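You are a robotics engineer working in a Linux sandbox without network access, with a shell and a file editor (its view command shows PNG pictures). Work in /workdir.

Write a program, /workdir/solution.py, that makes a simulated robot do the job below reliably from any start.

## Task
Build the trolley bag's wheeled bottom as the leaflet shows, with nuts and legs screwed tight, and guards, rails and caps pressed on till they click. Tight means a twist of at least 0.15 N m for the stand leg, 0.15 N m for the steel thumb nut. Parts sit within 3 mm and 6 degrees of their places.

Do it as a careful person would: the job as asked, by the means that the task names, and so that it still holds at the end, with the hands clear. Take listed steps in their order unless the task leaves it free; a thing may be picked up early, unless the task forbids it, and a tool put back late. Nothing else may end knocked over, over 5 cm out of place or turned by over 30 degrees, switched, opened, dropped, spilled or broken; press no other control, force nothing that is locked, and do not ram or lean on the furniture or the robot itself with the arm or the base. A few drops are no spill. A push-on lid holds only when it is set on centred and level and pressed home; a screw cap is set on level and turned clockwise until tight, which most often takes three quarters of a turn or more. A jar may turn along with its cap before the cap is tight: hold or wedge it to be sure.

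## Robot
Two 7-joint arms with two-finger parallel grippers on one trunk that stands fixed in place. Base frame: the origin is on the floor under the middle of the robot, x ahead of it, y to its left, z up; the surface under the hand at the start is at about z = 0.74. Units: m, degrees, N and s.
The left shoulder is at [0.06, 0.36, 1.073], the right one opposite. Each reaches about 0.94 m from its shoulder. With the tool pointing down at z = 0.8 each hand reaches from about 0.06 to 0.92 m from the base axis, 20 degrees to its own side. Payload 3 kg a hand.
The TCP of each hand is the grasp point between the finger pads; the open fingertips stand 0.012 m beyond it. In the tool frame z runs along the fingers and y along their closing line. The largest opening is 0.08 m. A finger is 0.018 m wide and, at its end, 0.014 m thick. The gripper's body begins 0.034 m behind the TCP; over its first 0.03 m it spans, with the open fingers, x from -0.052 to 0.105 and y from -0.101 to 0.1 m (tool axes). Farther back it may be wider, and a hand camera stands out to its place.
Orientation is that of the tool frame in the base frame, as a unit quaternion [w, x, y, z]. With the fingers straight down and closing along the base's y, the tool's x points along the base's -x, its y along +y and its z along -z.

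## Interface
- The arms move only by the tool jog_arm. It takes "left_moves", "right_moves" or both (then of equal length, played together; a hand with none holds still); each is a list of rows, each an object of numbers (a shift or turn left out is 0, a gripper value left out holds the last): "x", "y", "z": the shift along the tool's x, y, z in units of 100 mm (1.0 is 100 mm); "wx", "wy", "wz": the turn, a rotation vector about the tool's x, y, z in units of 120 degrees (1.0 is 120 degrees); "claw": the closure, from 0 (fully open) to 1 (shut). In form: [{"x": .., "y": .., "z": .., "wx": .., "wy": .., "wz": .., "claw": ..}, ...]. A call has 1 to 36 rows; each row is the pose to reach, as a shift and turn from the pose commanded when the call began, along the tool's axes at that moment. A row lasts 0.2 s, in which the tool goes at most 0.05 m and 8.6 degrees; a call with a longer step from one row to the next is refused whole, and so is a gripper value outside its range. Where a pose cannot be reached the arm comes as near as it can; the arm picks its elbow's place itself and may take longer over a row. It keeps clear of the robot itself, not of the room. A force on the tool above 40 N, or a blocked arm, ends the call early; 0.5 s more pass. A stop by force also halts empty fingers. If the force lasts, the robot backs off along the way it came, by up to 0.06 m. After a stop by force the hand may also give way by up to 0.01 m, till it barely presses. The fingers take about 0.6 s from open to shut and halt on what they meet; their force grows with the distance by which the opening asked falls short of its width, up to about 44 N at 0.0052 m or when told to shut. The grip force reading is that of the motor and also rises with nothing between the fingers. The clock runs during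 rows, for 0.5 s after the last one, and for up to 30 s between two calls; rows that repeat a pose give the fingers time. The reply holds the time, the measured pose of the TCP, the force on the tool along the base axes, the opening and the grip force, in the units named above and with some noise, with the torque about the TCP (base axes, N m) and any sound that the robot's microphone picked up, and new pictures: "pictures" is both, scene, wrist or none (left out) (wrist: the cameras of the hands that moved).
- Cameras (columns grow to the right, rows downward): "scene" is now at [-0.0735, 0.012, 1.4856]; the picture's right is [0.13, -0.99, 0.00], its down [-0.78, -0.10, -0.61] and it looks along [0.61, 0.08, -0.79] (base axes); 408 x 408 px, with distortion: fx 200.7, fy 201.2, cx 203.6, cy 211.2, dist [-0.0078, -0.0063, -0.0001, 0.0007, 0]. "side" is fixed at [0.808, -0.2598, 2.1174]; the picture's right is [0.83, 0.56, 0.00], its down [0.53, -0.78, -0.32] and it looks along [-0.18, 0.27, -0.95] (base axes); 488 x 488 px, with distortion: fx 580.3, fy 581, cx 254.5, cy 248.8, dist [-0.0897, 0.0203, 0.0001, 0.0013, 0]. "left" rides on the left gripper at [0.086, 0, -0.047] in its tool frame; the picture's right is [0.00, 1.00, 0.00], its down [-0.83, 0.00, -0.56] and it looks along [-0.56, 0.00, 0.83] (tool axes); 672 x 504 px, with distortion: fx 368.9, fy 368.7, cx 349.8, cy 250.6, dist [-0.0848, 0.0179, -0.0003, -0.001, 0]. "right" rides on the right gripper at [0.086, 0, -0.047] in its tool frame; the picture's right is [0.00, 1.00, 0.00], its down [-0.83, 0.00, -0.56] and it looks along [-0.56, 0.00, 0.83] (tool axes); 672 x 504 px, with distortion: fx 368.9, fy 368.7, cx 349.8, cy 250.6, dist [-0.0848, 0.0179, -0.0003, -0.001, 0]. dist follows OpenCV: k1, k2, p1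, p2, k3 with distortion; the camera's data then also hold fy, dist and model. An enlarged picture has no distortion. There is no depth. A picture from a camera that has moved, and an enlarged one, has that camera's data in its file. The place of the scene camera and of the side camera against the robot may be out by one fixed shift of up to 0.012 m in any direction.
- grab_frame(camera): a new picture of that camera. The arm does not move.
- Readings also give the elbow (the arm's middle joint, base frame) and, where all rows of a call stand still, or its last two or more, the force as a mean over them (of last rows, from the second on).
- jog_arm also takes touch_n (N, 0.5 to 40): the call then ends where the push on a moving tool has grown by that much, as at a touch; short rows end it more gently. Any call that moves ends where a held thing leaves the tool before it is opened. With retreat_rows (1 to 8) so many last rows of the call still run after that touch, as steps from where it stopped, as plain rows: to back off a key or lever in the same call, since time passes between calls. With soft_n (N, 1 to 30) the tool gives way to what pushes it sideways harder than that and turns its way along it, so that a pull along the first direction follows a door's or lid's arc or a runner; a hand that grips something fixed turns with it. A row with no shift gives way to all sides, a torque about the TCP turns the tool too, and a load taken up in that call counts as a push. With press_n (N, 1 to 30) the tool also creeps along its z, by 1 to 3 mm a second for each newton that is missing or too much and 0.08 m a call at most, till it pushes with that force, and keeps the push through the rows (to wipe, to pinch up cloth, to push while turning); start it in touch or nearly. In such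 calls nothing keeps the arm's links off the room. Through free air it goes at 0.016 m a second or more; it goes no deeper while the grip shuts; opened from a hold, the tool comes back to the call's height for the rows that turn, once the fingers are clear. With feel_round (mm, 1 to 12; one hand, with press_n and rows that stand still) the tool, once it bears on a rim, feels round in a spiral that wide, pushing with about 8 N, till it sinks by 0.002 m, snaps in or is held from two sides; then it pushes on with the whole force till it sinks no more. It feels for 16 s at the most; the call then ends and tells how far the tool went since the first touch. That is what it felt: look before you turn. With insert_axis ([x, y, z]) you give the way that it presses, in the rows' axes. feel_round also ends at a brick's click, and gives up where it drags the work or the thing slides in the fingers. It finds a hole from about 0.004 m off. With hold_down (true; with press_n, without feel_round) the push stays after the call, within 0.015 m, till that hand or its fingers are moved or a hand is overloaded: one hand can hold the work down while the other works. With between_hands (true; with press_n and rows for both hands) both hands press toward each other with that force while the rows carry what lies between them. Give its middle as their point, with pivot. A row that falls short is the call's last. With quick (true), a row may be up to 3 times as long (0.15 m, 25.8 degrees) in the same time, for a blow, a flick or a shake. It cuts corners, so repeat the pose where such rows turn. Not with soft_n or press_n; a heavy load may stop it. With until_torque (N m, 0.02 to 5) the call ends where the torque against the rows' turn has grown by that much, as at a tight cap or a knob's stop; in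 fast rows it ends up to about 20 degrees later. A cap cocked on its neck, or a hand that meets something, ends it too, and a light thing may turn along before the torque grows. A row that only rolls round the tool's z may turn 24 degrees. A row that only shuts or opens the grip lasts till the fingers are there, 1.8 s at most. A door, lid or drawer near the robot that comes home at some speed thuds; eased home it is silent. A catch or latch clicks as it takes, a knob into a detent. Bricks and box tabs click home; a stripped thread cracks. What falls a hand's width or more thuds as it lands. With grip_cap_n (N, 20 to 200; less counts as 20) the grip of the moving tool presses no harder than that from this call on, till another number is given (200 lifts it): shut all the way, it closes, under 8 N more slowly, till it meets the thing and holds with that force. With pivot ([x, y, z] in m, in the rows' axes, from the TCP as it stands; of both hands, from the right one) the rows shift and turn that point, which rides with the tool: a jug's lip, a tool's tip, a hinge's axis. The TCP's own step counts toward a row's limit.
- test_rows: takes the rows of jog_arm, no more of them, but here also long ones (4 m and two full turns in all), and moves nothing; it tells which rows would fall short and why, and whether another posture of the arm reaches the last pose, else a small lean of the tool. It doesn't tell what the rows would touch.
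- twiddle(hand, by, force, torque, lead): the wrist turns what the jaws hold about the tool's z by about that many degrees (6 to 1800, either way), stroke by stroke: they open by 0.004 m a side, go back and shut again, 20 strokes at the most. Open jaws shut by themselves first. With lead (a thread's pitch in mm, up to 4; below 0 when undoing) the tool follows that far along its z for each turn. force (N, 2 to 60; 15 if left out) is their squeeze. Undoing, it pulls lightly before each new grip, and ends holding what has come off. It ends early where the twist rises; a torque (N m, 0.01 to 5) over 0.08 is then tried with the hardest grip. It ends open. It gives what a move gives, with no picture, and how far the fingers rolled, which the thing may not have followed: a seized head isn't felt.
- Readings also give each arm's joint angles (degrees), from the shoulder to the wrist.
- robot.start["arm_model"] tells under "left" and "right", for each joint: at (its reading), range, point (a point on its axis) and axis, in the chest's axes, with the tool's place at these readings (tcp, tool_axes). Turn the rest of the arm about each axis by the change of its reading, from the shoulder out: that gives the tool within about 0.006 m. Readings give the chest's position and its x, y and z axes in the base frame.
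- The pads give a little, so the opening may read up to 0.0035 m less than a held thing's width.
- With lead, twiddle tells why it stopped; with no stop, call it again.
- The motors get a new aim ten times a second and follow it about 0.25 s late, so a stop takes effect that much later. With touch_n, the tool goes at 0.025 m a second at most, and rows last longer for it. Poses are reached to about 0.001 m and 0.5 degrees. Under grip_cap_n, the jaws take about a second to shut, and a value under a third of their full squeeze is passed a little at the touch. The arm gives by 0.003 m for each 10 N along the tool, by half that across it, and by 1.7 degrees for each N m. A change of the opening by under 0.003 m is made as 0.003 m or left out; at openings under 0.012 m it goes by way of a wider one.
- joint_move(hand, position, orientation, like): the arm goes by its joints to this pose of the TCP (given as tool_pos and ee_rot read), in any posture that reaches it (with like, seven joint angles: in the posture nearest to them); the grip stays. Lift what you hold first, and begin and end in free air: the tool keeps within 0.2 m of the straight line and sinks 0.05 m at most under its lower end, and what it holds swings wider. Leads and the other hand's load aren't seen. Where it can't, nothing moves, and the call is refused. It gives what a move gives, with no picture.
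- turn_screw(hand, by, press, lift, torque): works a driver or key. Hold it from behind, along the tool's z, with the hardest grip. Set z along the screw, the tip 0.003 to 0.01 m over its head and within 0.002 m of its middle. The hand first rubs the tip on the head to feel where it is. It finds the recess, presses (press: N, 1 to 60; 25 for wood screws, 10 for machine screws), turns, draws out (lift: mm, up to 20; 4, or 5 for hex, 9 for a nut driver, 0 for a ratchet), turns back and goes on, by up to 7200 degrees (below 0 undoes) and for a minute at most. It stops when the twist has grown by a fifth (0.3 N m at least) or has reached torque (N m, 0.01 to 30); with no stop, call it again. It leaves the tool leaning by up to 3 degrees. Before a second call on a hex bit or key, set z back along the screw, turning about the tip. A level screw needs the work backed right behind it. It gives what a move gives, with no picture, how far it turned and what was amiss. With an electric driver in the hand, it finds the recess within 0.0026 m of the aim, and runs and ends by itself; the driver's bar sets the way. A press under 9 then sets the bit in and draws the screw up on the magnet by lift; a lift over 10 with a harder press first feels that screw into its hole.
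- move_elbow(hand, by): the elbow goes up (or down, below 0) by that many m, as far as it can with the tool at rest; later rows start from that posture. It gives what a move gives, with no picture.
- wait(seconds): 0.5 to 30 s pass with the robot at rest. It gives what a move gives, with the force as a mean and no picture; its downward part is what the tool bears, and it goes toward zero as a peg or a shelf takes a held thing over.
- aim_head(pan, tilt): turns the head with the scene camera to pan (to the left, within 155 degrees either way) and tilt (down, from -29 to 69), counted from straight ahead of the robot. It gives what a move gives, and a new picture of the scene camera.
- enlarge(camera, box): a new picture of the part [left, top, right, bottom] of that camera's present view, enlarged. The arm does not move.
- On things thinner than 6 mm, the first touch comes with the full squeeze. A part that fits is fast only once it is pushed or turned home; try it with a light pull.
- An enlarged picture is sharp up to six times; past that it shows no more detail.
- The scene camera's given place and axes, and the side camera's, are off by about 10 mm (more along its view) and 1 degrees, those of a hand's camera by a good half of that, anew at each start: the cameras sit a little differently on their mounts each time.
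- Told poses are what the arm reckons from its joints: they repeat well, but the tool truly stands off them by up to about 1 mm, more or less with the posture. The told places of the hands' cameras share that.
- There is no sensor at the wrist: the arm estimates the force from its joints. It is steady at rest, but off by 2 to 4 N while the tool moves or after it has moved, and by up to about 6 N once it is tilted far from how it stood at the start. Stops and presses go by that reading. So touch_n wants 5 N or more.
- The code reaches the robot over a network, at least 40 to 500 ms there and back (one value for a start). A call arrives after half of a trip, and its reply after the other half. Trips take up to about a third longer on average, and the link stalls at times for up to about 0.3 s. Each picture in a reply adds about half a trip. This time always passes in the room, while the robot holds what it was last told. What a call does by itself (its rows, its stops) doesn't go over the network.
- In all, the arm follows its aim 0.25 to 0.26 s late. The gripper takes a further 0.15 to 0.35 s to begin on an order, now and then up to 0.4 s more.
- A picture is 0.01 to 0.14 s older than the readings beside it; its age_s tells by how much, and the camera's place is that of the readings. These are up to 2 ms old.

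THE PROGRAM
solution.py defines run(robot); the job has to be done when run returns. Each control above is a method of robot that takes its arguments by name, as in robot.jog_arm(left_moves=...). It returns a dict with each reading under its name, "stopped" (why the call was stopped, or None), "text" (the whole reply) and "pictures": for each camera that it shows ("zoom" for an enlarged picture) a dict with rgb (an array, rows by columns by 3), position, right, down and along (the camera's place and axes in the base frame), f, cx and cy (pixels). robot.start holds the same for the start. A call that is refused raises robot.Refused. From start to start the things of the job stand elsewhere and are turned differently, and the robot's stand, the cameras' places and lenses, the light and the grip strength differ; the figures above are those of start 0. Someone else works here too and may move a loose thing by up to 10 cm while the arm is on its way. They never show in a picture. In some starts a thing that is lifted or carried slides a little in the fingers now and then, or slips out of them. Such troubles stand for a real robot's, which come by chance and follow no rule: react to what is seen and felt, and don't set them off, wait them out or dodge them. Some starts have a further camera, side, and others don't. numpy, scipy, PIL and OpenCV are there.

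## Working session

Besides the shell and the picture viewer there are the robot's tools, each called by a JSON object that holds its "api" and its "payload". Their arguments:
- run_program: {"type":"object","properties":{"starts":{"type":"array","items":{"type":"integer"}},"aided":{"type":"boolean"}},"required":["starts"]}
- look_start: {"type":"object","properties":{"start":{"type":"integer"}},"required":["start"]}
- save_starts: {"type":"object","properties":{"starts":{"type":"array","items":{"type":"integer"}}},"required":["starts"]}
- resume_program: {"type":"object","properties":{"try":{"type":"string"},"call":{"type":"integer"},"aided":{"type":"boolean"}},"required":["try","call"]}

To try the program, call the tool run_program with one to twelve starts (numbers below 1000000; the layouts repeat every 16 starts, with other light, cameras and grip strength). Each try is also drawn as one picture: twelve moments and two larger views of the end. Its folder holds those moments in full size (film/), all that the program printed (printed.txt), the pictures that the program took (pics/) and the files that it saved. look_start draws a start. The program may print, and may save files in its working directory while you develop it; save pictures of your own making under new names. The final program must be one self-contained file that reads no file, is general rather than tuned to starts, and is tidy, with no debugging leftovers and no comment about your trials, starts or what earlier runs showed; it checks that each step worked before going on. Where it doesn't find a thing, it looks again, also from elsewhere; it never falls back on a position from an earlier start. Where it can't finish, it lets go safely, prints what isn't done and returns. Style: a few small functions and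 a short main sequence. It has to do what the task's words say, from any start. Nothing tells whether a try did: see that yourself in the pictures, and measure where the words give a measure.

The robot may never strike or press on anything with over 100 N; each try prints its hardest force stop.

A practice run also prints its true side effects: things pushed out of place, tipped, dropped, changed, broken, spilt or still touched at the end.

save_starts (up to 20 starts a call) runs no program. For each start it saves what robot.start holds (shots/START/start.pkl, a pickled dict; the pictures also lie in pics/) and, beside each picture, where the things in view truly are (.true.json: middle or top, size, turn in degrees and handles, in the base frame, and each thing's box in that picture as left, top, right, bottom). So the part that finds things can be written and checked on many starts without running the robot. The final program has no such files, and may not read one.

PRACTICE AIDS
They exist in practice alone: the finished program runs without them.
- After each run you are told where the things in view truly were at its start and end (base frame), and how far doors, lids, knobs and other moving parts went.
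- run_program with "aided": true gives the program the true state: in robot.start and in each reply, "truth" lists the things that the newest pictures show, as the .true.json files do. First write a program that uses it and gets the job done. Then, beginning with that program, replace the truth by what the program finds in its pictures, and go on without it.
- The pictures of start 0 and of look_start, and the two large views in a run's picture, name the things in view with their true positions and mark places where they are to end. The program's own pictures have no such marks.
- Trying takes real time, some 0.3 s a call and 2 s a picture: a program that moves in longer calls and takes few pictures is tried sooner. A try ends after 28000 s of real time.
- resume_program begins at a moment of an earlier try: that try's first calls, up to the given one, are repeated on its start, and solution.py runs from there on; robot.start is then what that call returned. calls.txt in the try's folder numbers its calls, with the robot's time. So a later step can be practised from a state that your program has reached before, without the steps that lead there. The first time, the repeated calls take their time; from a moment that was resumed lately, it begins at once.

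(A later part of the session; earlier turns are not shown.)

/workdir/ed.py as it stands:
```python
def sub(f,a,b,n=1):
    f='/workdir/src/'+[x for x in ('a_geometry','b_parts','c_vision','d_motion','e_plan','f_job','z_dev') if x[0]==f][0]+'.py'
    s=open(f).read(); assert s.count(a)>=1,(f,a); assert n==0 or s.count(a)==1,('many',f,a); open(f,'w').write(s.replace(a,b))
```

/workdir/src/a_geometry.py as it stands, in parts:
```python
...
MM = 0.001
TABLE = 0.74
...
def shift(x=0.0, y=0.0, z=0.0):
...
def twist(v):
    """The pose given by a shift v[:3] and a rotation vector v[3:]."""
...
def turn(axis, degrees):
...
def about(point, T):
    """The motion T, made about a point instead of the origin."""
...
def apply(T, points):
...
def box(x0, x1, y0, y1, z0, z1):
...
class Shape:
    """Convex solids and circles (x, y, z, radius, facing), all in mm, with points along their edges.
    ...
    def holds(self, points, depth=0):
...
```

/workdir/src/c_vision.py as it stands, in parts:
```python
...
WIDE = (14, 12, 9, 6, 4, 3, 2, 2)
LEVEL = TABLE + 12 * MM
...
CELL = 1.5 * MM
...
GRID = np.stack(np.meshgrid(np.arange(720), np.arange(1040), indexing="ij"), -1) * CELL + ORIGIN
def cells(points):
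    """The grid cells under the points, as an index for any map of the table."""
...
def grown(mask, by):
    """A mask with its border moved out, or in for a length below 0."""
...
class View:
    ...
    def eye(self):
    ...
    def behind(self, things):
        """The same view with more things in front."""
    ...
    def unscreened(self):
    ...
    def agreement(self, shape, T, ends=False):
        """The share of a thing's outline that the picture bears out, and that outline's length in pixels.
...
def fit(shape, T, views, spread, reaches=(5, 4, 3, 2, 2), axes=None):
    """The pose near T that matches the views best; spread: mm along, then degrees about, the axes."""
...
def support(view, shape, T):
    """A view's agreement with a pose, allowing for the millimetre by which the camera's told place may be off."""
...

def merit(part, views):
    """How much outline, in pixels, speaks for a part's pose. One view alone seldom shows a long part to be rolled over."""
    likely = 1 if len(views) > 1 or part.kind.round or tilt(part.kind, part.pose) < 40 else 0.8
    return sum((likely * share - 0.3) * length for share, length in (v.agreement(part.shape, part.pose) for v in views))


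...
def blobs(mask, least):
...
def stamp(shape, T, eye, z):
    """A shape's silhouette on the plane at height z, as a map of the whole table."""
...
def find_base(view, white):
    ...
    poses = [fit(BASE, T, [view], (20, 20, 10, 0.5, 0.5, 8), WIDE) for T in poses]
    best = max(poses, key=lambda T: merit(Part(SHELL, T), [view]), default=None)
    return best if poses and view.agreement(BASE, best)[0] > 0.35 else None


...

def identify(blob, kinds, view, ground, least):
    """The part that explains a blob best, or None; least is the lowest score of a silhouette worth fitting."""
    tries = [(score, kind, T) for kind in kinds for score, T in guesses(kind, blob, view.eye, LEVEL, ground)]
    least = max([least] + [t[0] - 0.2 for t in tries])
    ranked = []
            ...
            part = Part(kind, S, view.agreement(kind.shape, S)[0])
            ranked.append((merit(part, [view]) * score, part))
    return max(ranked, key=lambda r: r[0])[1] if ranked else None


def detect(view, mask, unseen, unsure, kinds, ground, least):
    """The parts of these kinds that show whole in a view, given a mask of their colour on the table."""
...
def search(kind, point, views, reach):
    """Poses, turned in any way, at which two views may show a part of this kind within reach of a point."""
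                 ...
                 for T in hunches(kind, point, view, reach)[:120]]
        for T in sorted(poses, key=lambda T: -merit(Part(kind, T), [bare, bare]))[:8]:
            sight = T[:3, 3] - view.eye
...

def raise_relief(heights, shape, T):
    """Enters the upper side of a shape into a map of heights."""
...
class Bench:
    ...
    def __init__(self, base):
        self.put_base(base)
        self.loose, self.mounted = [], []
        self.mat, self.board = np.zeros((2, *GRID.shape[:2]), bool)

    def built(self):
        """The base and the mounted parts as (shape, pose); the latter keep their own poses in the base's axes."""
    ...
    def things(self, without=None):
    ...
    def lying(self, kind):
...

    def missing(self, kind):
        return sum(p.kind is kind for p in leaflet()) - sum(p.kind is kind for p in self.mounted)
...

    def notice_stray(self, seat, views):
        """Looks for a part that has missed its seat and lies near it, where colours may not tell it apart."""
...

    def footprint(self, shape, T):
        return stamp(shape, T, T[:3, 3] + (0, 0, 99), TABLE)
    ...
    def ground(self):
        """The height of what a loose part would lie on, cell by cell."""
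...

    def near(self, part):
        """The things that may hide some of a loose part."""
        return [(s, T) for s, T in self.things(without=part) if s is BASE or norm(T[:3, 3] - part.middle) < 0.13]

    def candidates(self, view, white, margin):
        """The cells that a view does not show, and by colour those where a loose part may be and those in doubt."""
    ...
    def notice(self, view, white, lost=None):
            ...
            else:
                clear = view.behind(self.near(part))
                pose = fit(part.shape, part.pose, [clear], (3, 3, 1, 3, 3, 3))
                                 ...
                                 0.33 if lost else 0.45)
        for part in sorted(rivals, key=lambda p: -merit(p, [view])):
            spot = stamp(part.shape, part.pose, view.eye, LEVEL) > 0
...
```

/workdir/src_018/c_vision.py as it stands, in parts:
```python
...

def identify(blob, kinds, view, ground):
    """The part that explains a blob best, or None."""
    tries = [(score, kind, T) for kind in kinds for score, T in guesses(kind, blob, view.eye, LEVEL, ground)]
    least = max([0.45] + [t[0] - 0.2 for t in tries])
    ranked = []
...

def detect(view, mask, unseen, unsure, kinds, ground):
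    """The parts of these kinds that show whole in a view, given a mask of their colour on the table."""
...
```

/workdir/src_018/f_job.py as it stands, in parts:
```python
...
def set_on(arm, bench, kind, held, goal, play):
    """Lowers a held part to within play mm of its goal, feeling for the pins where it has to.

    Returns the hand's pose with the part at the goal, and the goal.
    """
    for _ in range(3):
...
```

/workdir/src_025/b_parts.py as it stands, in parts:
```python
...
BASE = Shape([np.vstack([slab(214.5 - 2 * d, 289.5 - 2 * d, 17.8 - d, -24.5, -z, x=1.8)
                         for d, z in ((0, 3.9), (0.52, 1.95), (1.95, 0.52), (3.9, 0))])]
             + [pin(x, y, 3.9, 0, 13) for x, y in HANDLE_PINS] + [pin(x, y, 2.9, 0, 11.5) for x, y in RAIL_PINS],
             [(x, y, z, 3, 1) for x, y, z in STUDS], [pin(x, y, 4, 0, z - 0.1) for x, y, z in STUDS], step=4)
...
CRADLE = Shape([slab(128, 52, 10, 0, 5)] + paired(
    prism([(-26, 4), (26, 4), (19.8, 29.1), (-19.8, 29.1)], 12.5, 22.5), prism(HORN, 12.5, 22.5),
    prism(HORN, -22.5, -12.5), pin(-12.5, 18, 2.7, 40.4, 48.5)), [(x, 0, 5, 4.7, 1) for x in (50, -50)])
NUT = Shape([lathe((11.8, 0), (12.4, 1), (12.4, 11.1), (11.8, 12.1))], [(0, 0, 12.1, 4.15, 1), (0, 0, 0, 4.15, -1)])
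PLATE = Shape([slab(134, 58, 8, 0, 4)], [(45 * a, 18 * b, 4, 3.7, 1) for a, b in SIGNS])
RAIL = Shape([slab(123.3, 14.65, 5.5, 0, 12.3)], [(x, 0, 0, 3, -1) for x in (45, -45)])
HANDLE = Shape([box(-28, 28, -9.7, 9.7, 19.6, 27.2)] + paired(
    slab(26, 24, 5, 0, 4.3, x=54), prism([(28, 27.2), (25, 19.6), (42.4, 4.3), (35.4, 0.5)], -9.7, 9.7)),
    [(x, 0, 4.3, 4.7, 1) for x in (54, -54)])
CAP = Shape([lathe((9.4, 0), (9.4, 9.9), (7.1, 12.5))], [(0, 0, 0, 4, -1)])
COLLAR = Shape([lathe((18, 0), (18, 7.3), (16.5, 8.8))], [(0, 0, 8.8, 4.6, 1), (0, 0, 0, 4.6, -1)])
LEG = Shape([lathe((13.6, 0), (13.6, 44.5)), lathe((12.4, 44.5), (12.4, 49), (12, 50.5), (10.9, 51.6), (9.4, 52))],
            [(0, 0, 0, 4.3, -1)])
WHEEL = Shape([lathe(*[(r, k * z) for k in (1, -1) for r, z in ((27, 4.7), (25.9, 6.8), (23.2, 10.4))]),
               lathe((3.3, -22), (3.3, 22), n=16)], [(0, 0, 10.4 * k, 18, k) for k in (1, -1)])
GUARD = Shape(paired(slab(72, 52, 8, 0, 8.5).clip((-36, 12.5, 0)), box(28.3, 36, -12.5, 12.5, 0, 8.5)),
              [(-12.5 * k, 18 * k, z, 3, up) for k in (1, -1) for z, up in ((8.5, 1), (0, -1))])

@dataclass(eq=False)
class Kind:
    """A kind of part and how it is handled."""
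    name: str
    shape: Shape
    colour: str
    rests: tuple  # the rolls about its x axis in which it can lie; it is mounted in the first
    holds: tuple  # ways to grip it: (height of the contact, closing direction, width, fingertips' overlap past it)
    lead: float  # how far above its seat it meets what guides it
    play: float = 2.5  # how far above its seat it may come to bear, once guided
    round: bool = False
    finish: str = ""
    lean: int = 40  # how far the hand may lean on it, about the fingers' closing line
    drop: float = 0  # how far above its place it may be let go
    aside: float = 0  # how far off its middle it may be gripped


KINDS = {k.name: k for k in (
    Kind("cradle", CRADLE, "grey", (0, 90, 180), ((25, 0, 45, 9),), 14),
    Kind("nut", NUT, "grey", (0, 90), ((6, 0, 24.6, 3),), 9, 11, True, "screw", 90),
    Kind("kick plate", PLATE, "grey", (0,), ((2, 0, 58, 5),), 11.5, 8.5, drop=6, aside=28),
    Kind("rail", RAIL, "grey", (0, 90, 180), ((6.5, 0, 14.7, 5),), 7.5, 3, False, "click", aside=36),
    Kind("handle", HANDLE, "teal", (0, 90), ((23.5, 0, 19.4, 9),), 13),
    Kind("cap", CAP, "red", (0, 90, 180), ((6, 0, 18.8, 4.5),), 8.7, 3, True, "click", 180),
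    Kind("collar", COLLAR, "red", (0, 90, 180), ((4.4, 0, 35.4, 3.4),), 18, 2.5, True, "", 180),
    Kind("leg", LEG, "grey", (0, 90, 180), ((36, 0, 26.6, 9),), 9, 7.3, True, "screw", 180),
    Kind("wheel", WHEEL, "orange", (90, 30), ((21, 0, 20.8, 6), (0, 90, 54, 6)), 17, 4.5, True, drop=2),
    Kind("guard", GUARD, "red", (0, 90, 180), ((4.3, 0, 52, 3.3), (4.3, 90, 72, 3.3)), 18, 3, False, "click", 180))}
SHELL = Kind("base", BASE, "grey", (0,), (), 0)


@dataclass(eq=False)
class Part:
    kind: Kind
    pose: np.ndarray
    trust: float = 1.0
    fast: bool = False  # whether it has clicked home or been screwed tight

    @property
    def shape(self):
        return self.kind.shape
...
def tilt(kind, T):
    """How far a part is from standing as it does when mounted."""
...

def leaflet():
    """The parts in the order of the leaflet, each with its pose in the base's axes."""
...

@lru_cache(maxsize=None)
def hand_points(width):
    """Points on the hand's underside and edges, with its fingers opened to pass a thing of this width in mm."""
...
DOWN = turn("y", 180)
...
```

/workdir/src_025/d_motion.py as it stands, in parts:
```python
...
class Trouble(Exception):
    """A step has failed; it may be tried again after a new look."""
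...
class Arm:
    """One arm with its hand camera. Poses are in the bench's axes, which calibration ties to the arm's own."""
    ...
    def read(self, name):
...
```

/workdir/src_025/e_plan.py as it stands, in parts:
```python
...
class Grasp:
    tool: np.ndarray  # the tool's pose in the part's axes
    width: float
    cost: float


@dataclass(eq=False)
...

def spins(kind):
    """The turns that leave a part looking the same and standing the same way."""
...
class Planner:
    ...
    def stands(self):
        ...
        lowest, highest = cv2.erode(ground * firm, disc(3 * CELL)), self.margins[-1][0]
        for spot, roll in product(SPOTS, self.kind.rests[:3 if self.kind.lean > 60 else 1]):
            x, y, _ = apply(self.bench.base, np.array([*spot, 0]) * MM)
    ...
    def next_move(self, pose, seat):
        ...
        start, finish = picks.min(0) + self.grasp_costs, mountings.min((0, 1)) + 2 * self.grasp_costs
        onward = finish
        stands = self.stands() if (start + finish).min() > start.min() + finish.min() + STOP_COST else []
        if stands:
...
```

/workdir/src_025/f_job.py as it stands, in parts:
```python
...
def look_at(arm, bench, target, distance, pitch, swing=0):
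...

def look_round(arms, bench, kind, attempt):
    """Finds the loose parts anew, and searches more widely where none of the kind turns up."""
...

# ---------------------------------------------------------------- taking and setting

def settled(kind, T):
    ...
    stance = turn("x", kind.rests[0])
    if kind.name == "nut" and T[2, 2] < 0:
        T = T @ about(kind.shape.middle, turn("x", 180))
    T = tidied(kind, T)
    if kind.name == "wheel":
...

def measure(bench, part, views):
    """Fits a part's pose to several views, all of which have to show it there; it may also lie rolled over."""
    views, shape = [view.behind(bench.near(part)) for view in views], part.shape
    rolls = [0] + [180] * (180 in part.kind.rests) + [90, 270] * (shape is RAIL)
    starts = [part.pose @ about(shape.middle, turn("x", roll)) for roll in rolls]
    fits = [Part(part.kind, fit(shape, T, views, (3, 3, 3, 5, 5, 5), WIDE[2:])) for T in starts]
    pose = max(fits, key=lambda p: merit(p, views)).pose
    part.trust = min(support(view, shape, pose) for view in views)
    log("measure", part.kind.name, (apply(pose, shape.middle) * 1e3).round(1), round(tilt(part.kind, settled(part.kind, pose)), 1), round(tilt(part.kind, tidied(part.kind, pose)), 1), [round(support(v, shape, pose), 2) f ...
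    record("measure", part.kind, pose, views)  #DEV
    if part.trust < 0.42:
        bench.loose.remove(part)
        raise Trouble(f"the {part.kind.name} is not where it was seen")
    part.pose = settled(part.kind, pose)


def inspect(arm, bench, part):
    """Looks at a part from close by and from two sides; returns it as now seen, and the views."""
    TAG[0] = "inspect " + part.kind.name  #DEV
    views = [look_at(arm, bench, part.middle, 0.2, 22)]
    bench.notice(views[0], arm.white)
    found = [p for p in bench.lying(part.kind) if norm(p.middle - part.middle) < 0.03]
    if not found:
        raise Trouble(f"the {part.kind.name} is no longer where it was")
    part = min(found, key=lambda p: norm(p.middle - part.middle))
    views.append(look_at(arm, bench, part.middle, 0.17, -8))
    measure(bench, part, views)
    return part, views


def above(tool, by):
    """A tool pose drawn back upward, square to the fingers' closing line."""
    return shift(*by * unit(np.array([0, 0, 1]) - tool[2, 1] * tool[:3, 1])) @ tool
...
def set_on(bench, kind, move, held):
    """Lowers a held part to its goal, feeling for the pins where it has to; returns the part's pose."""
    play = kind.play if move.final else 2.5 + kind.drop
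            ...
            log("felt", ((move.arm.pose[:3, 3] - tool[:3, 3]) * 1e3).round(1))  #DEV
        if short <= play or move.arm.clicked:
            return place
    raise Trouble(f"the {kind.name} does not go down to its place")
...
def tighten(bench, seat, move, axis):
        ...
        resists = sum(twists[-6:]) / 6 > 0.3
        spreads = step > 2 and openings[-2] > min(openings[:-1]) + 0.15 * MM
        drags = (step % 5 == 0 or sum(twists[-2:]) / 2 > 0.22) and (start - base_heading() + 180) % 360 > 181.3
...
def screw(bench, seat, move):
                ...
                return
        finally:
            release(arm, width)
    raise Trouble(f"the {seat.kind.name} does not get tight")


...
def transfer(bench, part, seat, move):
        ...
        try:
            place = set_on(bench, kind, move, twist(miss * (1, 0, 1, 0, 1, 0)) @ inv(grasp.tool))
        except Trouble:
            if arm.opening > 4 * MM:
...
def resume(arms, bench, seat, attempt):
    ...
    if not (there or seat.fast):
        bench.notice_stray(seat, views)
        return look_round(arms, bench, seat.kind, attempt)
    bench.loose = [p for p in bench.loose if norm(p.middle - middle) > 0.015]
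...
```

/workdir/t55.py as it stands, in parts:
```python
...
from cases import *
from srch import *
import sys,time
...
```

```bash
cd /workdir; cat runs/024_*/log.txt | grep -E "^(tight|loose)" | awk '{k=$1" "$2" "$3$4$5; c[k]++} END{for(k in c) print k, c[k]}' | sort; cat runs/024_*/log.txt | grep -E "^tight \w+ 0 1 0" | awk '{printf "%s %s n=%d:", $2,$6,NF-6; for(i=(NF-7>7?NF-7:7);i<=NF;i++) printf " %s",$i; print ""}' | head -42
```

```text
loose leg 000 15
loose nut 000 59
tight leg 010 5
tight leg 100 15
tight leg 110 2
tight nut 001 1
tight nut 010 28
tight nut 100 14
tight nut 110 5
nut 0.1 n=4: 17/38 23/38 48/41 27/41
nut 0.1 n=12: -3/38 -7/38 1/38 6/38 12/38 33/38 31/41 22/41
nut 0.1 n=13: 0/41 -14/38 3/38 8/38 33/38 29/38 13/41 22/44
nut -0.0 n=9: 5/46 -1/44 -3/41 8/38 17/38 36/38 33/41 26/44
leg 0.2 n=13: 7/55 -13/55 11/55 37/55 36/55 26/55 22/58 26/58
nut 0.3 n=7: 18/36 1/36 28/36 28/36 32/36 20/39 31/39
nut 0.0 n=8: 16/47 16/43 -1/43 8/39 -15/39 10/36 30/39 35/39
nut 0.3 n=6: -20/39 -5/39 12/36 36/36 31/39 22/39
nut 0.0 n=8: 5/46 15/44 16/42 -8/40 16/40 33/40 42/42 35/42
nut 0.4 n=12: 6/46 7/44 -3/42 8/40 33/40 41/40 20/42 42/44
nut 0.2 n=9: 19/44 12/42 -3/40 11/40 24/40 24/40 34/42 30/44
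nut 0.2 n=5: -25/38 28/38 41/38 21/42 5/42
nut 0.1 n=7: -8/42 -19/42 -27/38 -1/38 28/38 11/42 11/42
nut 0.1 n=9: -30/42 -20/42 -25/38 20/38 7/38 19/38 31/42 20/42
nut -0.0 n=3: 22/42 37/46 23/46
nut 0.1 n=6: 2/43 -5/40 -1/38 26/38 31/40 49/40
nut 0.1 n=10: 7/46 -1/43 -9/40 -16/38 6/38 40/38 24/40 32/43
nut 0.2 n=9: 4/43 -3/40 4/38 15/38 16/38 23/38 45/40 47/40
nut 0.3 n=9: 0/46 -6/43 -18/43 -21/40 -14/38 17/38 22/40 33/40
nut 0.2 n=3: 61/40 57/44 51/44
nut 0.4 n=8: 26/44 22/40 -2/40 9/40 20/36 39/36 33/40 57/40
leg 0.4 n=4: 39/56 45/52 39/56 41/52
leg 0.1 n=22: 7/56 14/56 14/52 20/52 20/52 10/52 14/56 14/56
nut 0.2 n=6: 22/41 8/41 31/38 22/38 53/41 38/41
nut -0.2 n=4: 25/38 47/38 46/41 45/41
nut -0.0 n=3: 46/44 25/46 35/46
nut -0.2 n=9: 8/44 11/44 12/41 16/41 31/41 38/41 46/44 25/44
leg 0.1 n=24: -1/55 -16/55 -9/55 5/55 14/55 35/55 8/59 11/59
nut 0.0 n=3: 22/45 21/48 12/48
nut 0.0 n=5: 10/39 21/39 32/39 24/42 29/45
nut 0.6 n=8: 15/45 7/42 -2/42 6/39 22/39 26/39 43/42 27/45
nut -0.1 n=4: 23/39 41/39 33/42 22/45
leg -0.1 n=3: 48/54 48/57 54/57
```

```bash
cd /workdir; python3 - <<'E'
from ed import sub
import re
sub('c','''def merit(part, views):
    """How much outline, in pixels, speaks for a part's pose. One view alone seldom shows a long part to be rolled over."""
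    likely = 1 if len(views) > 1 or part.kind.round or tilt(part.kind, part.pose) < 40 else 0.8
    return sum((likely * share - 0.3) * length for share, length in (v.agreement(part.shape, part.pose) for v in views))
''','''def merit(shape, T, views, likely=1):
    """How much outline, in pixels, speaks for a pose."""
    return sum((likely * share - 0.3) * length for share, length in (v.agreement(shape, T) for v in views))


def glimpse(part, view):
    """A part's merit in a single view, in which a long part that looks rolled over seldom is so."""
    return merit(part.shape, part.pose, [view], 1 if part.kind.round or tilt(part.kind, part.pose) < 40 else 0.8)
''')
sub('c','merit(Part(SHELL, T), [view])','merit(BASE, T, [view])')
sub('c','(merit(part, [view]) * score, part)','(glimpse(part, view) * score, part)')
sub('c','-merit(p, [view])','-glimpse(p, view)')
sub('c','-merit(Part(kind, T), [bare, bare])','-merit(kind.shape, T, [bare])')
s=open('src/c_vision.py').read()
a=s.index('    def notice_stray'); b=s.index('    def footprint')
s=s[:a]+'''    def likeliest(self, kind, poses, views):
        """The part at the pose that the views bear out best, trusted as far as the weakest of those that show it."""
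        shape, poses = kind.shape, list(poses)
        pose = max(poses, key=lambda T: (not any(sunk(shape, T, *thing) for thing in [(DESK, np.eye(4)), *self.built()]),
                                         merit(shape, T, views)))
        shows = [v for v in views if v.agreement(shape, pose)[1] > 0.3 * v.unscreened().agreement(shape, pose)[1]]
        return Part(kind, pose, min(support(view, shape, pose) for view in shows) if len(shows) > 1 else 0)

    def enter(self, part):
        """Lists a part that has been measured, in place of whatever was thought to lie there."""
        self.loose = [p for p in self.loose if not (sunk(p.shape, p.pose, part.shape, part.pose, 0)
                                                    or sunk(part.shape, part.pose, p.shape, p.pose, 0))] + [part]

'''+s[b:]
open('src/c_vision.py','w').write(s)
sub('c','''def raise_relief(''','''def sunk(shape, T, other, S, depth=3 * MM):
    """Whether much of one thing would lie within another."""
    return other.holds(apply(inv(S) @ T, shape.points), depth).mean() > 0.1


def raise_relief(''')
sub('c','''    def near(self, part):
        """The things that may hide some of a loose part."""
        return [(s, T) for s, T in self.things(without=part) if s is BASE or norm(T[:3, 3] - part.middle) < 0.13]
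''','''    def near(self, point, without=None, reach=0.13):
        """The things that may hide some of what lies at a point."""
        return [(s, T) for s, T in self.things(without) if s is BASE or norm(T[:3, 3] - point) < reach]
''')
sub('c','clear = view.behind(self.near(part))','clear = view.behind(self.near(part.middle, part))')
sub('b','''SHELL = Kind(''','''DESK = Shape([box(0, 2000, -1000, 1000, 0, TABLE / MM)], step=999)
SHELL = Kind(''')
E
sed -n '/    def notice(self/,$p' src/c_vision.py
```

```text
    def notice(self, view, white, lost=None):
        """Brings the list of loose parts up to date with a view; a lost kind is also looked for beside the mat."""
        unseen, masks = self.candidates(view, white, 0.25 if lost else 0.03)
        rivals, kept, taken = [], [], np.zeros(unseen.shape, bool)
        for part in self.loose:
            spot = stamp(part.shape, part.pose, view.eye, LEVEL) > 0
            if unseen[spot].mean() > 0.08:
                kept.append(part)
                taken |= spot
            else:
                clear = view.behind(self.near(part.middle, part))
                pose = fit(part.shape, part.pose, [clear], (3, 3, 1, 3, 3, 3))
                rivals.append(Part(part.kind, pose, clear.agreement(part.shape, pose)[0]))
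        wanted = [k for k in KINDS.values() if self.missing(k)]
        for colour, (mask, unsure) in masks.items():
            alike = [k for k in wanted if k.colour == colour and lost in (None, k)]
            if alike:
                rivals += detect(view.behind(self.built()[1:]), mask & ~taken, unseen, unsure, alike, self.ground(),
                                 0.33 if lost else 0.45)
        for part in sorted(rivals, key=lambda p: -glimpse(p, view)):
            spot = stamp(part.shape, part.pose, view.eye, LEVEL) > 0
            if part.trust > 0.35 and taken[spot].mean() < 0.4:
                kept.append(part)
                taken |= spot
        ranked = [sorted((p for p in kept if p.kind is k), key=lambda p: -p.trust) for k in wanted]
        self.loose = [p for parts in ranked for n, p in enumerate(parts) if n < self.missing(p.kind) or p.trust > 0.55]
```

```bash
cd /workdir; python3 - <<'E'
from ed import sub
s=open('src/b_parts.py').read()
a=s.index('@dataclass(eq=False)\nclass Kind'); b=s.index('DESK = ')
s=s[:a]+'''@dataclass
class Hold:
    """A way to grip a part, across its width unless turned."""
    width: float
    height: float  # of the contact
    over: float  # how far the fingertips reach past the contact
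    lean: int = 40  # how far the hand may lean, about the fingers' closing line
    yaw: int = 0
    aside: float = 0  # how far off the part's middle it grips
    cost: float = 0
    rough: bool = False  # whether it only serves to lay the part down elsewhere


@dataclass(eq=False)
class Kind:
    """A kind of part and how it is handled."""
    name: str
    shape: Shape
    colour: str
    rests: tuple  # the rolls about its x axis in which it can lie; it is mounted in the first
    holds: list
    lead: float  # how far above its seat it meets what guides it
    play: float = 2.5  # how far above its seat it may come to bear, once guided
    round: bool = False
    finish: str = ""
    drop: float = 0  # how far above its place it may be let go


def along(hold, fair, far):
    """A hold at a part's middle, and the same farther out."""
    return [hold, replace(hold, aside=fair, cost=hold.cost + 8), replace(hold, aside=far, cost=hold.cost + 12, rough=True)]


KINDS = {k.name: k for k in (
    Kind("cradle", CRADLE, "grey", (0, 90, 180), [Hold(45, 25, 9), Hold(46.5, 25, 8, 120, 90, 17.5, 8, True)], 14),
    Kind("nut", NUT, "grey", (0, 90), [Hold(24.6, 6, 3, 180)], 9, 11, True, "screw"),
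    Kind("kick plate", PLATE, "grey", (0,), along(Hold(58, 2, 5), 28, 50), 11.5, 8.5, drop=6),
    Kind("rail", RAIL, "grey", (0, 90, 180), along(Hold(14.7, 6.5, 5), 36, 52), 7.5, 3, False, "click"),
    Kind("handle", HANDLE, "teal", (0, 90), [Hold(19.4, 23.5, 9)], 13),
    Kind("cap", CAP, "red", (0, 90, 180), [Hold(18.8, 6, 4.5, 180)], 8.7, 3, True, "click"),
    Kind("collar", COLLAR, "red", (0, 90, 180), [Hold(35.4, 4.4, 3.4, 180)], 18, 2.5, True),
    Kind("leg", LEG, "grey", (0, 90, 180), [Hold(26.6, 36, 9, 180)], 9, 7.3, True, "screw"),
    Kind("wheel", WHEEL, "orange", (90, 30), [Hold(20.8, 21, 6), Hold(54, 0, 6, yaw=90, cost=3)], 17, 4.5, True, drop=2),
    Kind("guard", GUARD, "red", (0, 90, 180), [
        Hold(52, 4.3, 3.3, 180), Hold(72, 4.3, 3.3, 180, 90, cost=3), Hold(52, 4.3, 3.3, 180, 0, 22, 12, True),
        Hold(72, 4.3, 3.3, 180, 90, 17, 14, True)], 18, 3, False, "click"))}
'''+s[b:]
s=s.replace('SHELL = Kind("base", BASE, "grey", (0,), (), 0)','SHELL = Kind("base", BASE, "grey", (0,), [], 0)')
s=s.replace('''def leaflet():''','''def upturned(T):
    """A nut's pose, turned over."""
    return T @ about(NUT.middle, turn("x", 180))


def facing(kind, T, like):
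    """A nut looks the same from both sides, so its pose is taken to be the one that faces most like another."""
    return upturned(T) if kind.shape is NUT and T[:3, 2] @ like[:3, 2] < 0 else T


def leaflet():''')
open('src/b_parts.py','w').write(s)

s=open('src/e_plan.py').read()
a=s.index('@lru_cache(maxsize=None)\ndef grasps'); b=s.index('def spins')
s=s[:a]+'''def variants(kind, hold):
    """The grasps of one hold. A leaning finger grips with its lower corner, and at the upper end of the part."""
    upright, middle, z = turn("x", -kind.rests[0]), kind.shape.middle[2] / MM, hold.height
    leans = range(-min(hold.lean, 170), hold.lean + 1, 10)
    rolls = (0, 3, -3) if hold.lean < 90 and not kind.round else (0,)
    for lean, roll, x in product(leans, rolls, sorted({hold.aside, -hold.aside})):
        height = middle + (z - middle) * np.clip(2 * np.cos(np.radians(lean)), -1, 1)
        corner = 5 * np.sin(np.radians(2 * lean)) * (height < 10)
        tool = upright @ turn("z", hold.yaw) @ shift(x * MM, 0, height * MM) @ turn("y", lean) @ turn("x", roll) @ DOWN
        depths = [(k * hold.over, 3 - 3 * k) for k in (1, 0.6, 0.2)] + [(3.3 - z, 7)] * (3.3 < z < 7 and lean % 180 == 0)
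        for depth, cost in depths:
            reach = shift(corner * MM, 0, (depth + hold.width / 2 * abs(np.radians(roll)) - 12) * MM)
            yield Grasp(tool @ reach, hold.width, hold.cost + cost + abs(roll), hold.rough)


@lru_cache(maxsize=None)
def grasps(kind):
    return [grasp for hold in kind.holds for grasp in variants(kind, hold)]


'''+s[b:]
open('src/e_plan.py','w').write(s)
sub('e','''    width: float
    cost: float
''','''    width: float
    cost: float
    rough: bool
''')
sub('e','self.kind.rests[:3 if self.kind.lean > 60 else 1]','self.kind.rests[:3 if self.kind.holds[0].lean > 60 else 1]')
sub('e','''        onward = finish
''','''        onward = finish = np.where([g.rough for g in self.grasps], np.inf, finish)
''')

# notice: no lost pass; nut keeps its side; strangers
sub('c','''    def notice(self, view, white, lost=None):
        """Brings the list of loose parts up to date with a view; a lost kind is also looked for beside the mat."""
        unseen, masks = self.candidates(view, white, 0.25 if lost else 0.03)
''','''    def strangers(self, view, white, kind):
        """Where a view shows something unknown of about a kind's colour and size, on the mat or beside it."""
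        known = [stamp(p.shape, p.pose, view.eye, LEVEL) for p in self.loose if p.trust > 0.55]
        mask = self.candidates(view, white, 0.25)[1][kind.colour][0] & ~grown(sum(known, np.zeros(self.mat.shape)) > 0, 3 * MM)
        sizes = np.sort(np.ptp(kind.shape.corners, axis=0))
        return [GRID[blob].mean(0) for blob in blobs(grown(grown(mask, -CELL), CELL), 0.15 * sizes[1] * sizes[2])
                if blob.sum() * CELL ** 2 < 4 * sizes[1] * sizes[2]]

    def notice(self, view, white):
        """Brings the list of loose parts up to date with a view."""
        unseen, masks = self.candidates(view, white, 0.03)
''')
sub('c','''            alike = [k for k in wanted if k.colour == colour and lost in (None, k)]
            if alike:
                rivals += detect(view.behind(self.built()[1:]), mask & ~taken, unseen, unsure, alike, self.ground(),
                                 0.33 if lost else 0.45)
''','''            alike = [k for k in wanted if k.colour == colour]
            if alike:
                rivals += detect(view.behind(self.built()[1:]), mask & ~taken, unseen, unsure, alike, self.ground())
        for part, old in product(rivals, self.loose):
            if part.kind is old.kind and norm(part.middle - old.middle) < 0.012:
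                part.pose = facing(part.kind, part.pose, old.pose)
''')
sub('c','''def identify(blob, kinds, view, ground, least):
    """The part that explains a blob best, or None; least is the lowest score of a silhouette worth fitting."""''','''def identify(blob, kinds, view, ground):
    """The part that explains a blob best, or None."""''')
sub('c','least = max([least] + [t[0] - 0.2 for t in tries])','least = max([0.45] + [t[0] - 0.2 for t in tries])')
sub('c','def detect(view, mask, unseen, unsure, kinds, ground, least):','def detect(view, mask, unseen, unsure, kinds, ground):')
sub('c','kinds, view, ground, least)','kinds, view, ground)')
sub('c','''        self.loose, self.mounted = [], []
''','''        self.loose, self.mounted = [], []
        self.let_go = {kind: [] for kind in KINDS.values()}  # the places where parts have left a hand
''')
sub('c','''        self.loose = [p for p in self.loose if not (sunk(p.shape, p.pose, part.shape, part.pose, 0)
                                                    or sunk(part.shape, part.pose, p.shape, p.pose, 0))] + [part]
''','''        def clashes(p):
            pair = (p.shape, p.pose), (part.shape, part.pose)
            return norm(p.middle - part.middle) < 6 * MM or any(sunk(*a, *b, 1.5 * MM) for a, b in (pair, pair[::-1]))

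        self.loose = [p for p in self.loose if not clashes(p)] + [part]
''')
sub('c','''    def missing(self, kind):''','''    def lost(self, kind):
        """Whether a part of this kind is neither mounted nor clearly seen."""
        return sum(p.trust > 0.55 for p in self.lying(kind)) < self.missing(kind)

    def missing(self, kind):''')

s=open('src/f_job.py').read()
a=s.index('def look_round'); b=s.index('# ---------------------------------------------------------------- taking and setting')
s=s[:a]+'''def hunt(arms, bench, kind, spot, attempt):
    """Looks closely at a spot from two sides for a part that may lie there in any way."""
    TAG[0] = "hunt " + kind.name  #DEV
    point = np.array([*spot, bench.ground()[cells(spot)] + 15 * MM])
    arm, known = nearest(arms, point), [p for p in bench.loose if p.trust > 0.55]
    screens = bench.built() + [(p.shape, p.pose) for p in known if norm(p.middle - point) < 0.2]
    views = [look_at(arm, bench, point, 0.24, pitch, swing).behind(screens)
             for pitch, swing in ((25, 0), (-3, (0, 45, -45)[attempt % 3]))]
    part = bench.likeliest(kind, search(kind, point, views, 0.08), views)
    log("hunt", kind.name, (point * 1e3).round(), (part.middle * 1e3).round(), round(tilt(kind, part.pose)), round(part.trust, 2))  #DEV
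    if part.trust > 0.47:
        bench.enter(replace(part, pose=facing(kind, part.pose, np.eye(4))))


def look_round(arms, bench, kind, attempt):
    """Finds the loose parts anew. One that is lost is sought where it left the hand, then wherever something strange lies."""
    views = [(view, arm.white) for arm in sorted(arms, key=Arm.parked) for view in survey(arm, bench, attempt)]
    for view, white in views:
        bench.notice(view, white)
    log([(p.kind.name, round(p.trust, 2), round(tilt(p.kind, p.pose))) for p in bench.loose])  #DEV
    if bench.lost(kind):
        places = bench.let_go[kind][::-1] or [bench.base[:2, 3]]
        strangers = [spot for view, white in views for spot in bench.strangers(view, white, kind)]
        spots = places[:1] + sorted(strangers + places, key=lambda spot: norm(spot - places[0]))
        for _ in range(4 + attempt):
            if spots and bench.lost(kind):
                with suppress(Trouble):
                    hunt(arms, bench, kind, spots[0], attempt)
                spots = [spot for spot in spots if norm(spot - spots[0]) > 0.05]


'''+s[b:]
a=s.index('def measure'); b=s.index('def above')
s=s[:a]+'''def measure(bench, part, views):
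    """Fits a part's pose to several views, which have to show it there; it may also lie in some other way."""
    kind, views = part.kind, [view.behind(bench.near(part.middle, part)) for view in views]
    rolls = [0] + [180] * (180 in kind.rests) + [90, 270] * (kind.shape is RAIL)
    starts = [part.pose @ about(kind.shape.middle, turn("x", roll)) for roll in rolls]
    seen = bench.likeliest(kind, [fit(kind.shape, T, views, (3, 3, 3, 5, 5, 5), WIDE[2:]) for T in starts], views)
    if seen.trust < 0.5:
        log("searching", round(seen.trust, 2))  #DEV
        seen = bench.likeliest(kind, [seen.pose, *search(kind, part.middle, views, 0.03)], views)
    log("measure", kind.name, (seen.middle * 1e3).round(1), round(tilt(kind, settled(kind, facing(kind, seen.pose, part.pose))), 1), round(seen.trust, 2), [round(support(v, kind.shape, seen.pose), 2) for v in views])  #DEV
    record("measure", kind, seen.pose, views)  #DEV
    bench.loose.remove(part)
    if seen.trust < 0.42:
        raise Trouble(f"the {kind.name} is not where it was seen")
    part.pose, part.trust = settled(kind, facing(kind, seen.pose, part.pose)), seen.trust
    bench.enter(part)


def inspect(arm, bench, part):
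    """Looks at a part from close by and from two sides; returns it as now seen, and the views."""
    TAG[0] = "inspect " + part.kind.name  #DEV
    views = [look_at(arm, bench, part.middle, 0.2, 22)]
    bench.notice(views[0], arm.white)
    found = [p for p in bench.lying(part.kind) if norm(p.middle - part.middle) < 0.03]
    part = min(found, key=lambda p: norm(p.middle - part.middle), default=part)
    bench.loose += [] if found else [part]
    views.append(look_at(arm, bench, part.middle, 0.17, -8))
    measure(bench, part, views)
    return part, views


'''+s[b:]
open('src/f_job.py','w').write(s)
sub('f','''    if kind.name == "nut" and T[2, 2] < 0:
        T = T @ about(kind.shape.middle, turn("x", 180))
''','')
sub('f','''        bench.notice_stray(seat, views)
''','')
sub('f','''feeling for the pins where it has to; returns the part's pose."""''','''feeling for the pins where it has to.

    Returns the goal as last seen, and by how many mm the part stays above it.
    """''')
sub('f','''move.arm.clicked:
            return place''','''move.arm.clicked:
            return place, short''')
sub('f','''            place = set_on(bench, kind, move, twist(miss * (1, 0, 1, 0, 1, 0)) @ inv(grasp.tool))
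''','''            place, short = set_on(bench, kind, move, twist(miss * (1, 0, 1, 0, 1, 0)) @ inv(grasp.tool))
            if move.final and kind.shape is NUT and short < 3.5:
                part.pose = upturned(part.pose)
                raise Trouble("the nut slides over its thread, so it is the wrong way up")
''')
sub('f','''    finally:
        release(arm, grasp.width)
    return Part(kind, place)''','''    finally:
        bench.let_go[kind].append(arm.pose[:2, 3])
        release(arm, grasp.width)
    return Part(kind, place)''')
sub('f','''openings[-2] > min(openings[:-1]) + 0.15 * MM''','''openings[-2] > min(openings[:-1]) + 0.15 * MM and max(twists[-4:]) > 0.27''')
E
python3 build.py; sed -i 's/from srch import \*//' t5[345].py; python3 t56.py; python3 t43.py nut | tail -8
```

```text
0 ('4', 4, 'nut') tilt 30 4.4 direct 4.4 start 0.5 finish 1.9 r True 24.6 [ 43. -30.   0.] 0 [  87. -108.    5.] 0
1 ('4', 7, 'rail') tilt 12 2.0 direct 2.0 start 0.8 finish 0.6 r True 14.7 [ 91. -12.  -1.] 0 [80.  0.  4.] 1
2 ('8', 11, 'cap') tilt 127 34.4 direct inf start 2.3 finish 0.4 l False 18.8 [-80. -18.  12.] 90 [-1. -3.  9.] 3
3 ('8', 19, 'guard') tilt 28 12.0 direct 12.0 start 4.8 finish 0.3 l True 72 [-92. -28.   0.] 0 [  37. -108.   42.] 1
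4 ('9', 17, 'wheel') tilt 38 16.7 direct 16.7 start 4.8 finish 0.3 l True 54 [-70.   8.  -0.] 0 [  37. -108.   35.] 2
5 ('18', 6, 'kick plate') tilt 20 2.3 direct 2.3 start 0.6 finish 0.5 r True 58 [ 88. -20.  -0.] 0 [62.  0.  0.] 1
6 ('9', 0, 'cradle') tilt 33 9.3 direct 9.3 start 6.8 finish 0.2 l True 45 [  6.  -9. -34.] 0 [ 37. 108.   0.] 1
7 ('13', 0, 'cradle') tilt 43 21.8 direct inf start 8.8 finish 0.2 r False 46.5 [ 90. -33.   1.] 0 [ -6. -50.   0.] 1
8 ('17', 0, 'cradle') tilt 27 13.3 direct 13.3 start 7.1 finish 0.2 l True 45 [-72.  -7.   1.] 0 [ 37. 108.   0.] 1
9 ('18', 0, 'cradle') tilt 46 22.1 direct inf start 8.7 finish 0.2 l False 46.5 [-90. -26.  -0.] 0 [-6. 50.  0.] 1
10 ('19', 0, 'cradle') tilt 53 23.2 direct inf start 9.1 finish 0.2 l False 46.5 [-101.   32.   -7.] 0 [-6.  0.  0.] 1
11 ('23', 0, 'cradle') tilt 49 22.8 direct inf start 8.8 finish 0.1 l False 46.5 [-90.  29.  -0.] 0 [-6.  0.  0.] 1
12 ('0', 0, 'cradle') tilt 95 inf direct inf start 9.1 finish 0.1 1
13 ('4', 0, 'cradle') tilt 90 26.4 direct inf start 8.7 finish 0.2 l False 46.5 [-92. -30.   0.] 0 [-6.  0.  0.] 1
14 ('6', 0, 'cradle') tilt 95 inf direct inf start 9.9 finish 0.1 1
15 ('9', 5, 'nut') tilt 0 1.9 direct 1.9 start 0.0 finish 1.9 r True 24.6 [19. -0.  0.] 0 [ -13. -108.    5.] 0
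16 ('13', 5, 'nut') tilt 0 1.9 direct 1.9 start 0.0 finish 1.9 r True 24.6 [13. -0.  0.] 0 [ -13. -108.    5.] 0
18 ('21', 8, 'rail') tilt 0 inf direct inf start inf finish 1.9 1
19 ('23', 8, 'rail') tilt 179 inf direct inf start inf finish 2.1 1
20 ('0', 9, 'handle') tilt 16 16.3 direct 16.3 start 9.0 finish 0.2 r True 19.4 [100. -26.  -1.] 0 [-58.   0.   0.] 0
21 ('18', 5, 'nut') tilt 89 20.6 direct inf start 0.4 finish 1.9 r False 24.6 [70. 49. -0.] 0 [-50. 126.   0.] 3
22 ('6', 8, 'rail') tilt 162 inf direct inf start inf finish 2.1 1
23 ('8', 5, 'nut') tilt 0 inf direct inf start inf finish 5.5 0
24 ('9', 6, 'kick plate') tilt 0 inf direct inf start inf finish 17.9 1
25 ('0', 18, 'guard') tilt 0 36.2 direct inf start 15.3 finish 0.1 l False 72 [-91.  -0.   0.] 0 [-6.  0.  0.] 3
26 ('23', 19, 'guard') tilt 6 inf direct inf start 15.5 finish 0.2 3
27 ('19', 13, 'collar') tilt 90 19.8 direct 19.8 start 0.9 finish 0.0 l True 35.4 [-121.   50.   -0.] 0 [ -76. -108.    0.] 2
28 ('18', 14, 'leg') tilt 93 21.6 direct inf start 0.2 finish 1.9 r False 26.6 [135. -33.   0.] 0 [ -42. -126.    0.] 2
024_start42 [0.2 0.2 7. ]     [-0.6, -0.2, -1.4] [-0.5, 0.8, -0.4]  [-0.7, 0.6, 3.6]   True ] 0.77 gap nut [0.1 0.1 7.2] [-0.
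024_start42 [-0.2 -0.4  6.9]  [-0.2, -0.4, -2.5] [-0.2, -0.5, -1.5] [-3.2, -2.3, 2.3]  True ] 0.79 gap nut [-0.2  0.1  7.3] [
024_start42 [-0.3  0.   7.8]  [-1.1, 0.2, -0.9]  [-0.8, 0.4, -0.3]  [-0.3, 1.8, 1.0]   True ] 0.74 gap nut [-0.   0.3  7.3] [
024_start42 [-0.6 -0.3  7. ]  [-0.2, 0.7, -0.7]  [0.1, 0.0, 0.8]    [-1.0, -2.7, 2.2]  True ] 0.81 gap nut [-0.1  0.3  7.1] [
024_start43 [-0.2  0.1  6.7]  [-0.1, 1.1, 1.2]   [-0.3, 1.1, 1.4]   [1.3, 0.1, 3.7]    True ] 0.73 gap nut [-0.1  0.4  7.1] [
024_start43 [ 0.1 -0.3  7.1]  [-0.5, 1.5, 0.9]   [-0.6, 1.6, 1.8]   [-0.4, -3.1, 2.4]  True ] 0.79 gap nut [-0.3 -0.2  7.4] [
024_start43 [-0.1  0.4  7.2]  [0.9, -0.7, -0.6]  [0.9, 0.2, 0.5]    [0.4, 4.6, 1.8]    True ] 0.78 gap nut [0.3 0.6 7.7] [ 0.
024_start43 [-0.6 -0.3  7.5]  [0.3, 1.7, 0.5]    [-0.5, 1.5, 1.0]   [0.0, -0.2, 3.5]   True ] 0.73 gap nut [-0.2  0.2  7.6] [
```

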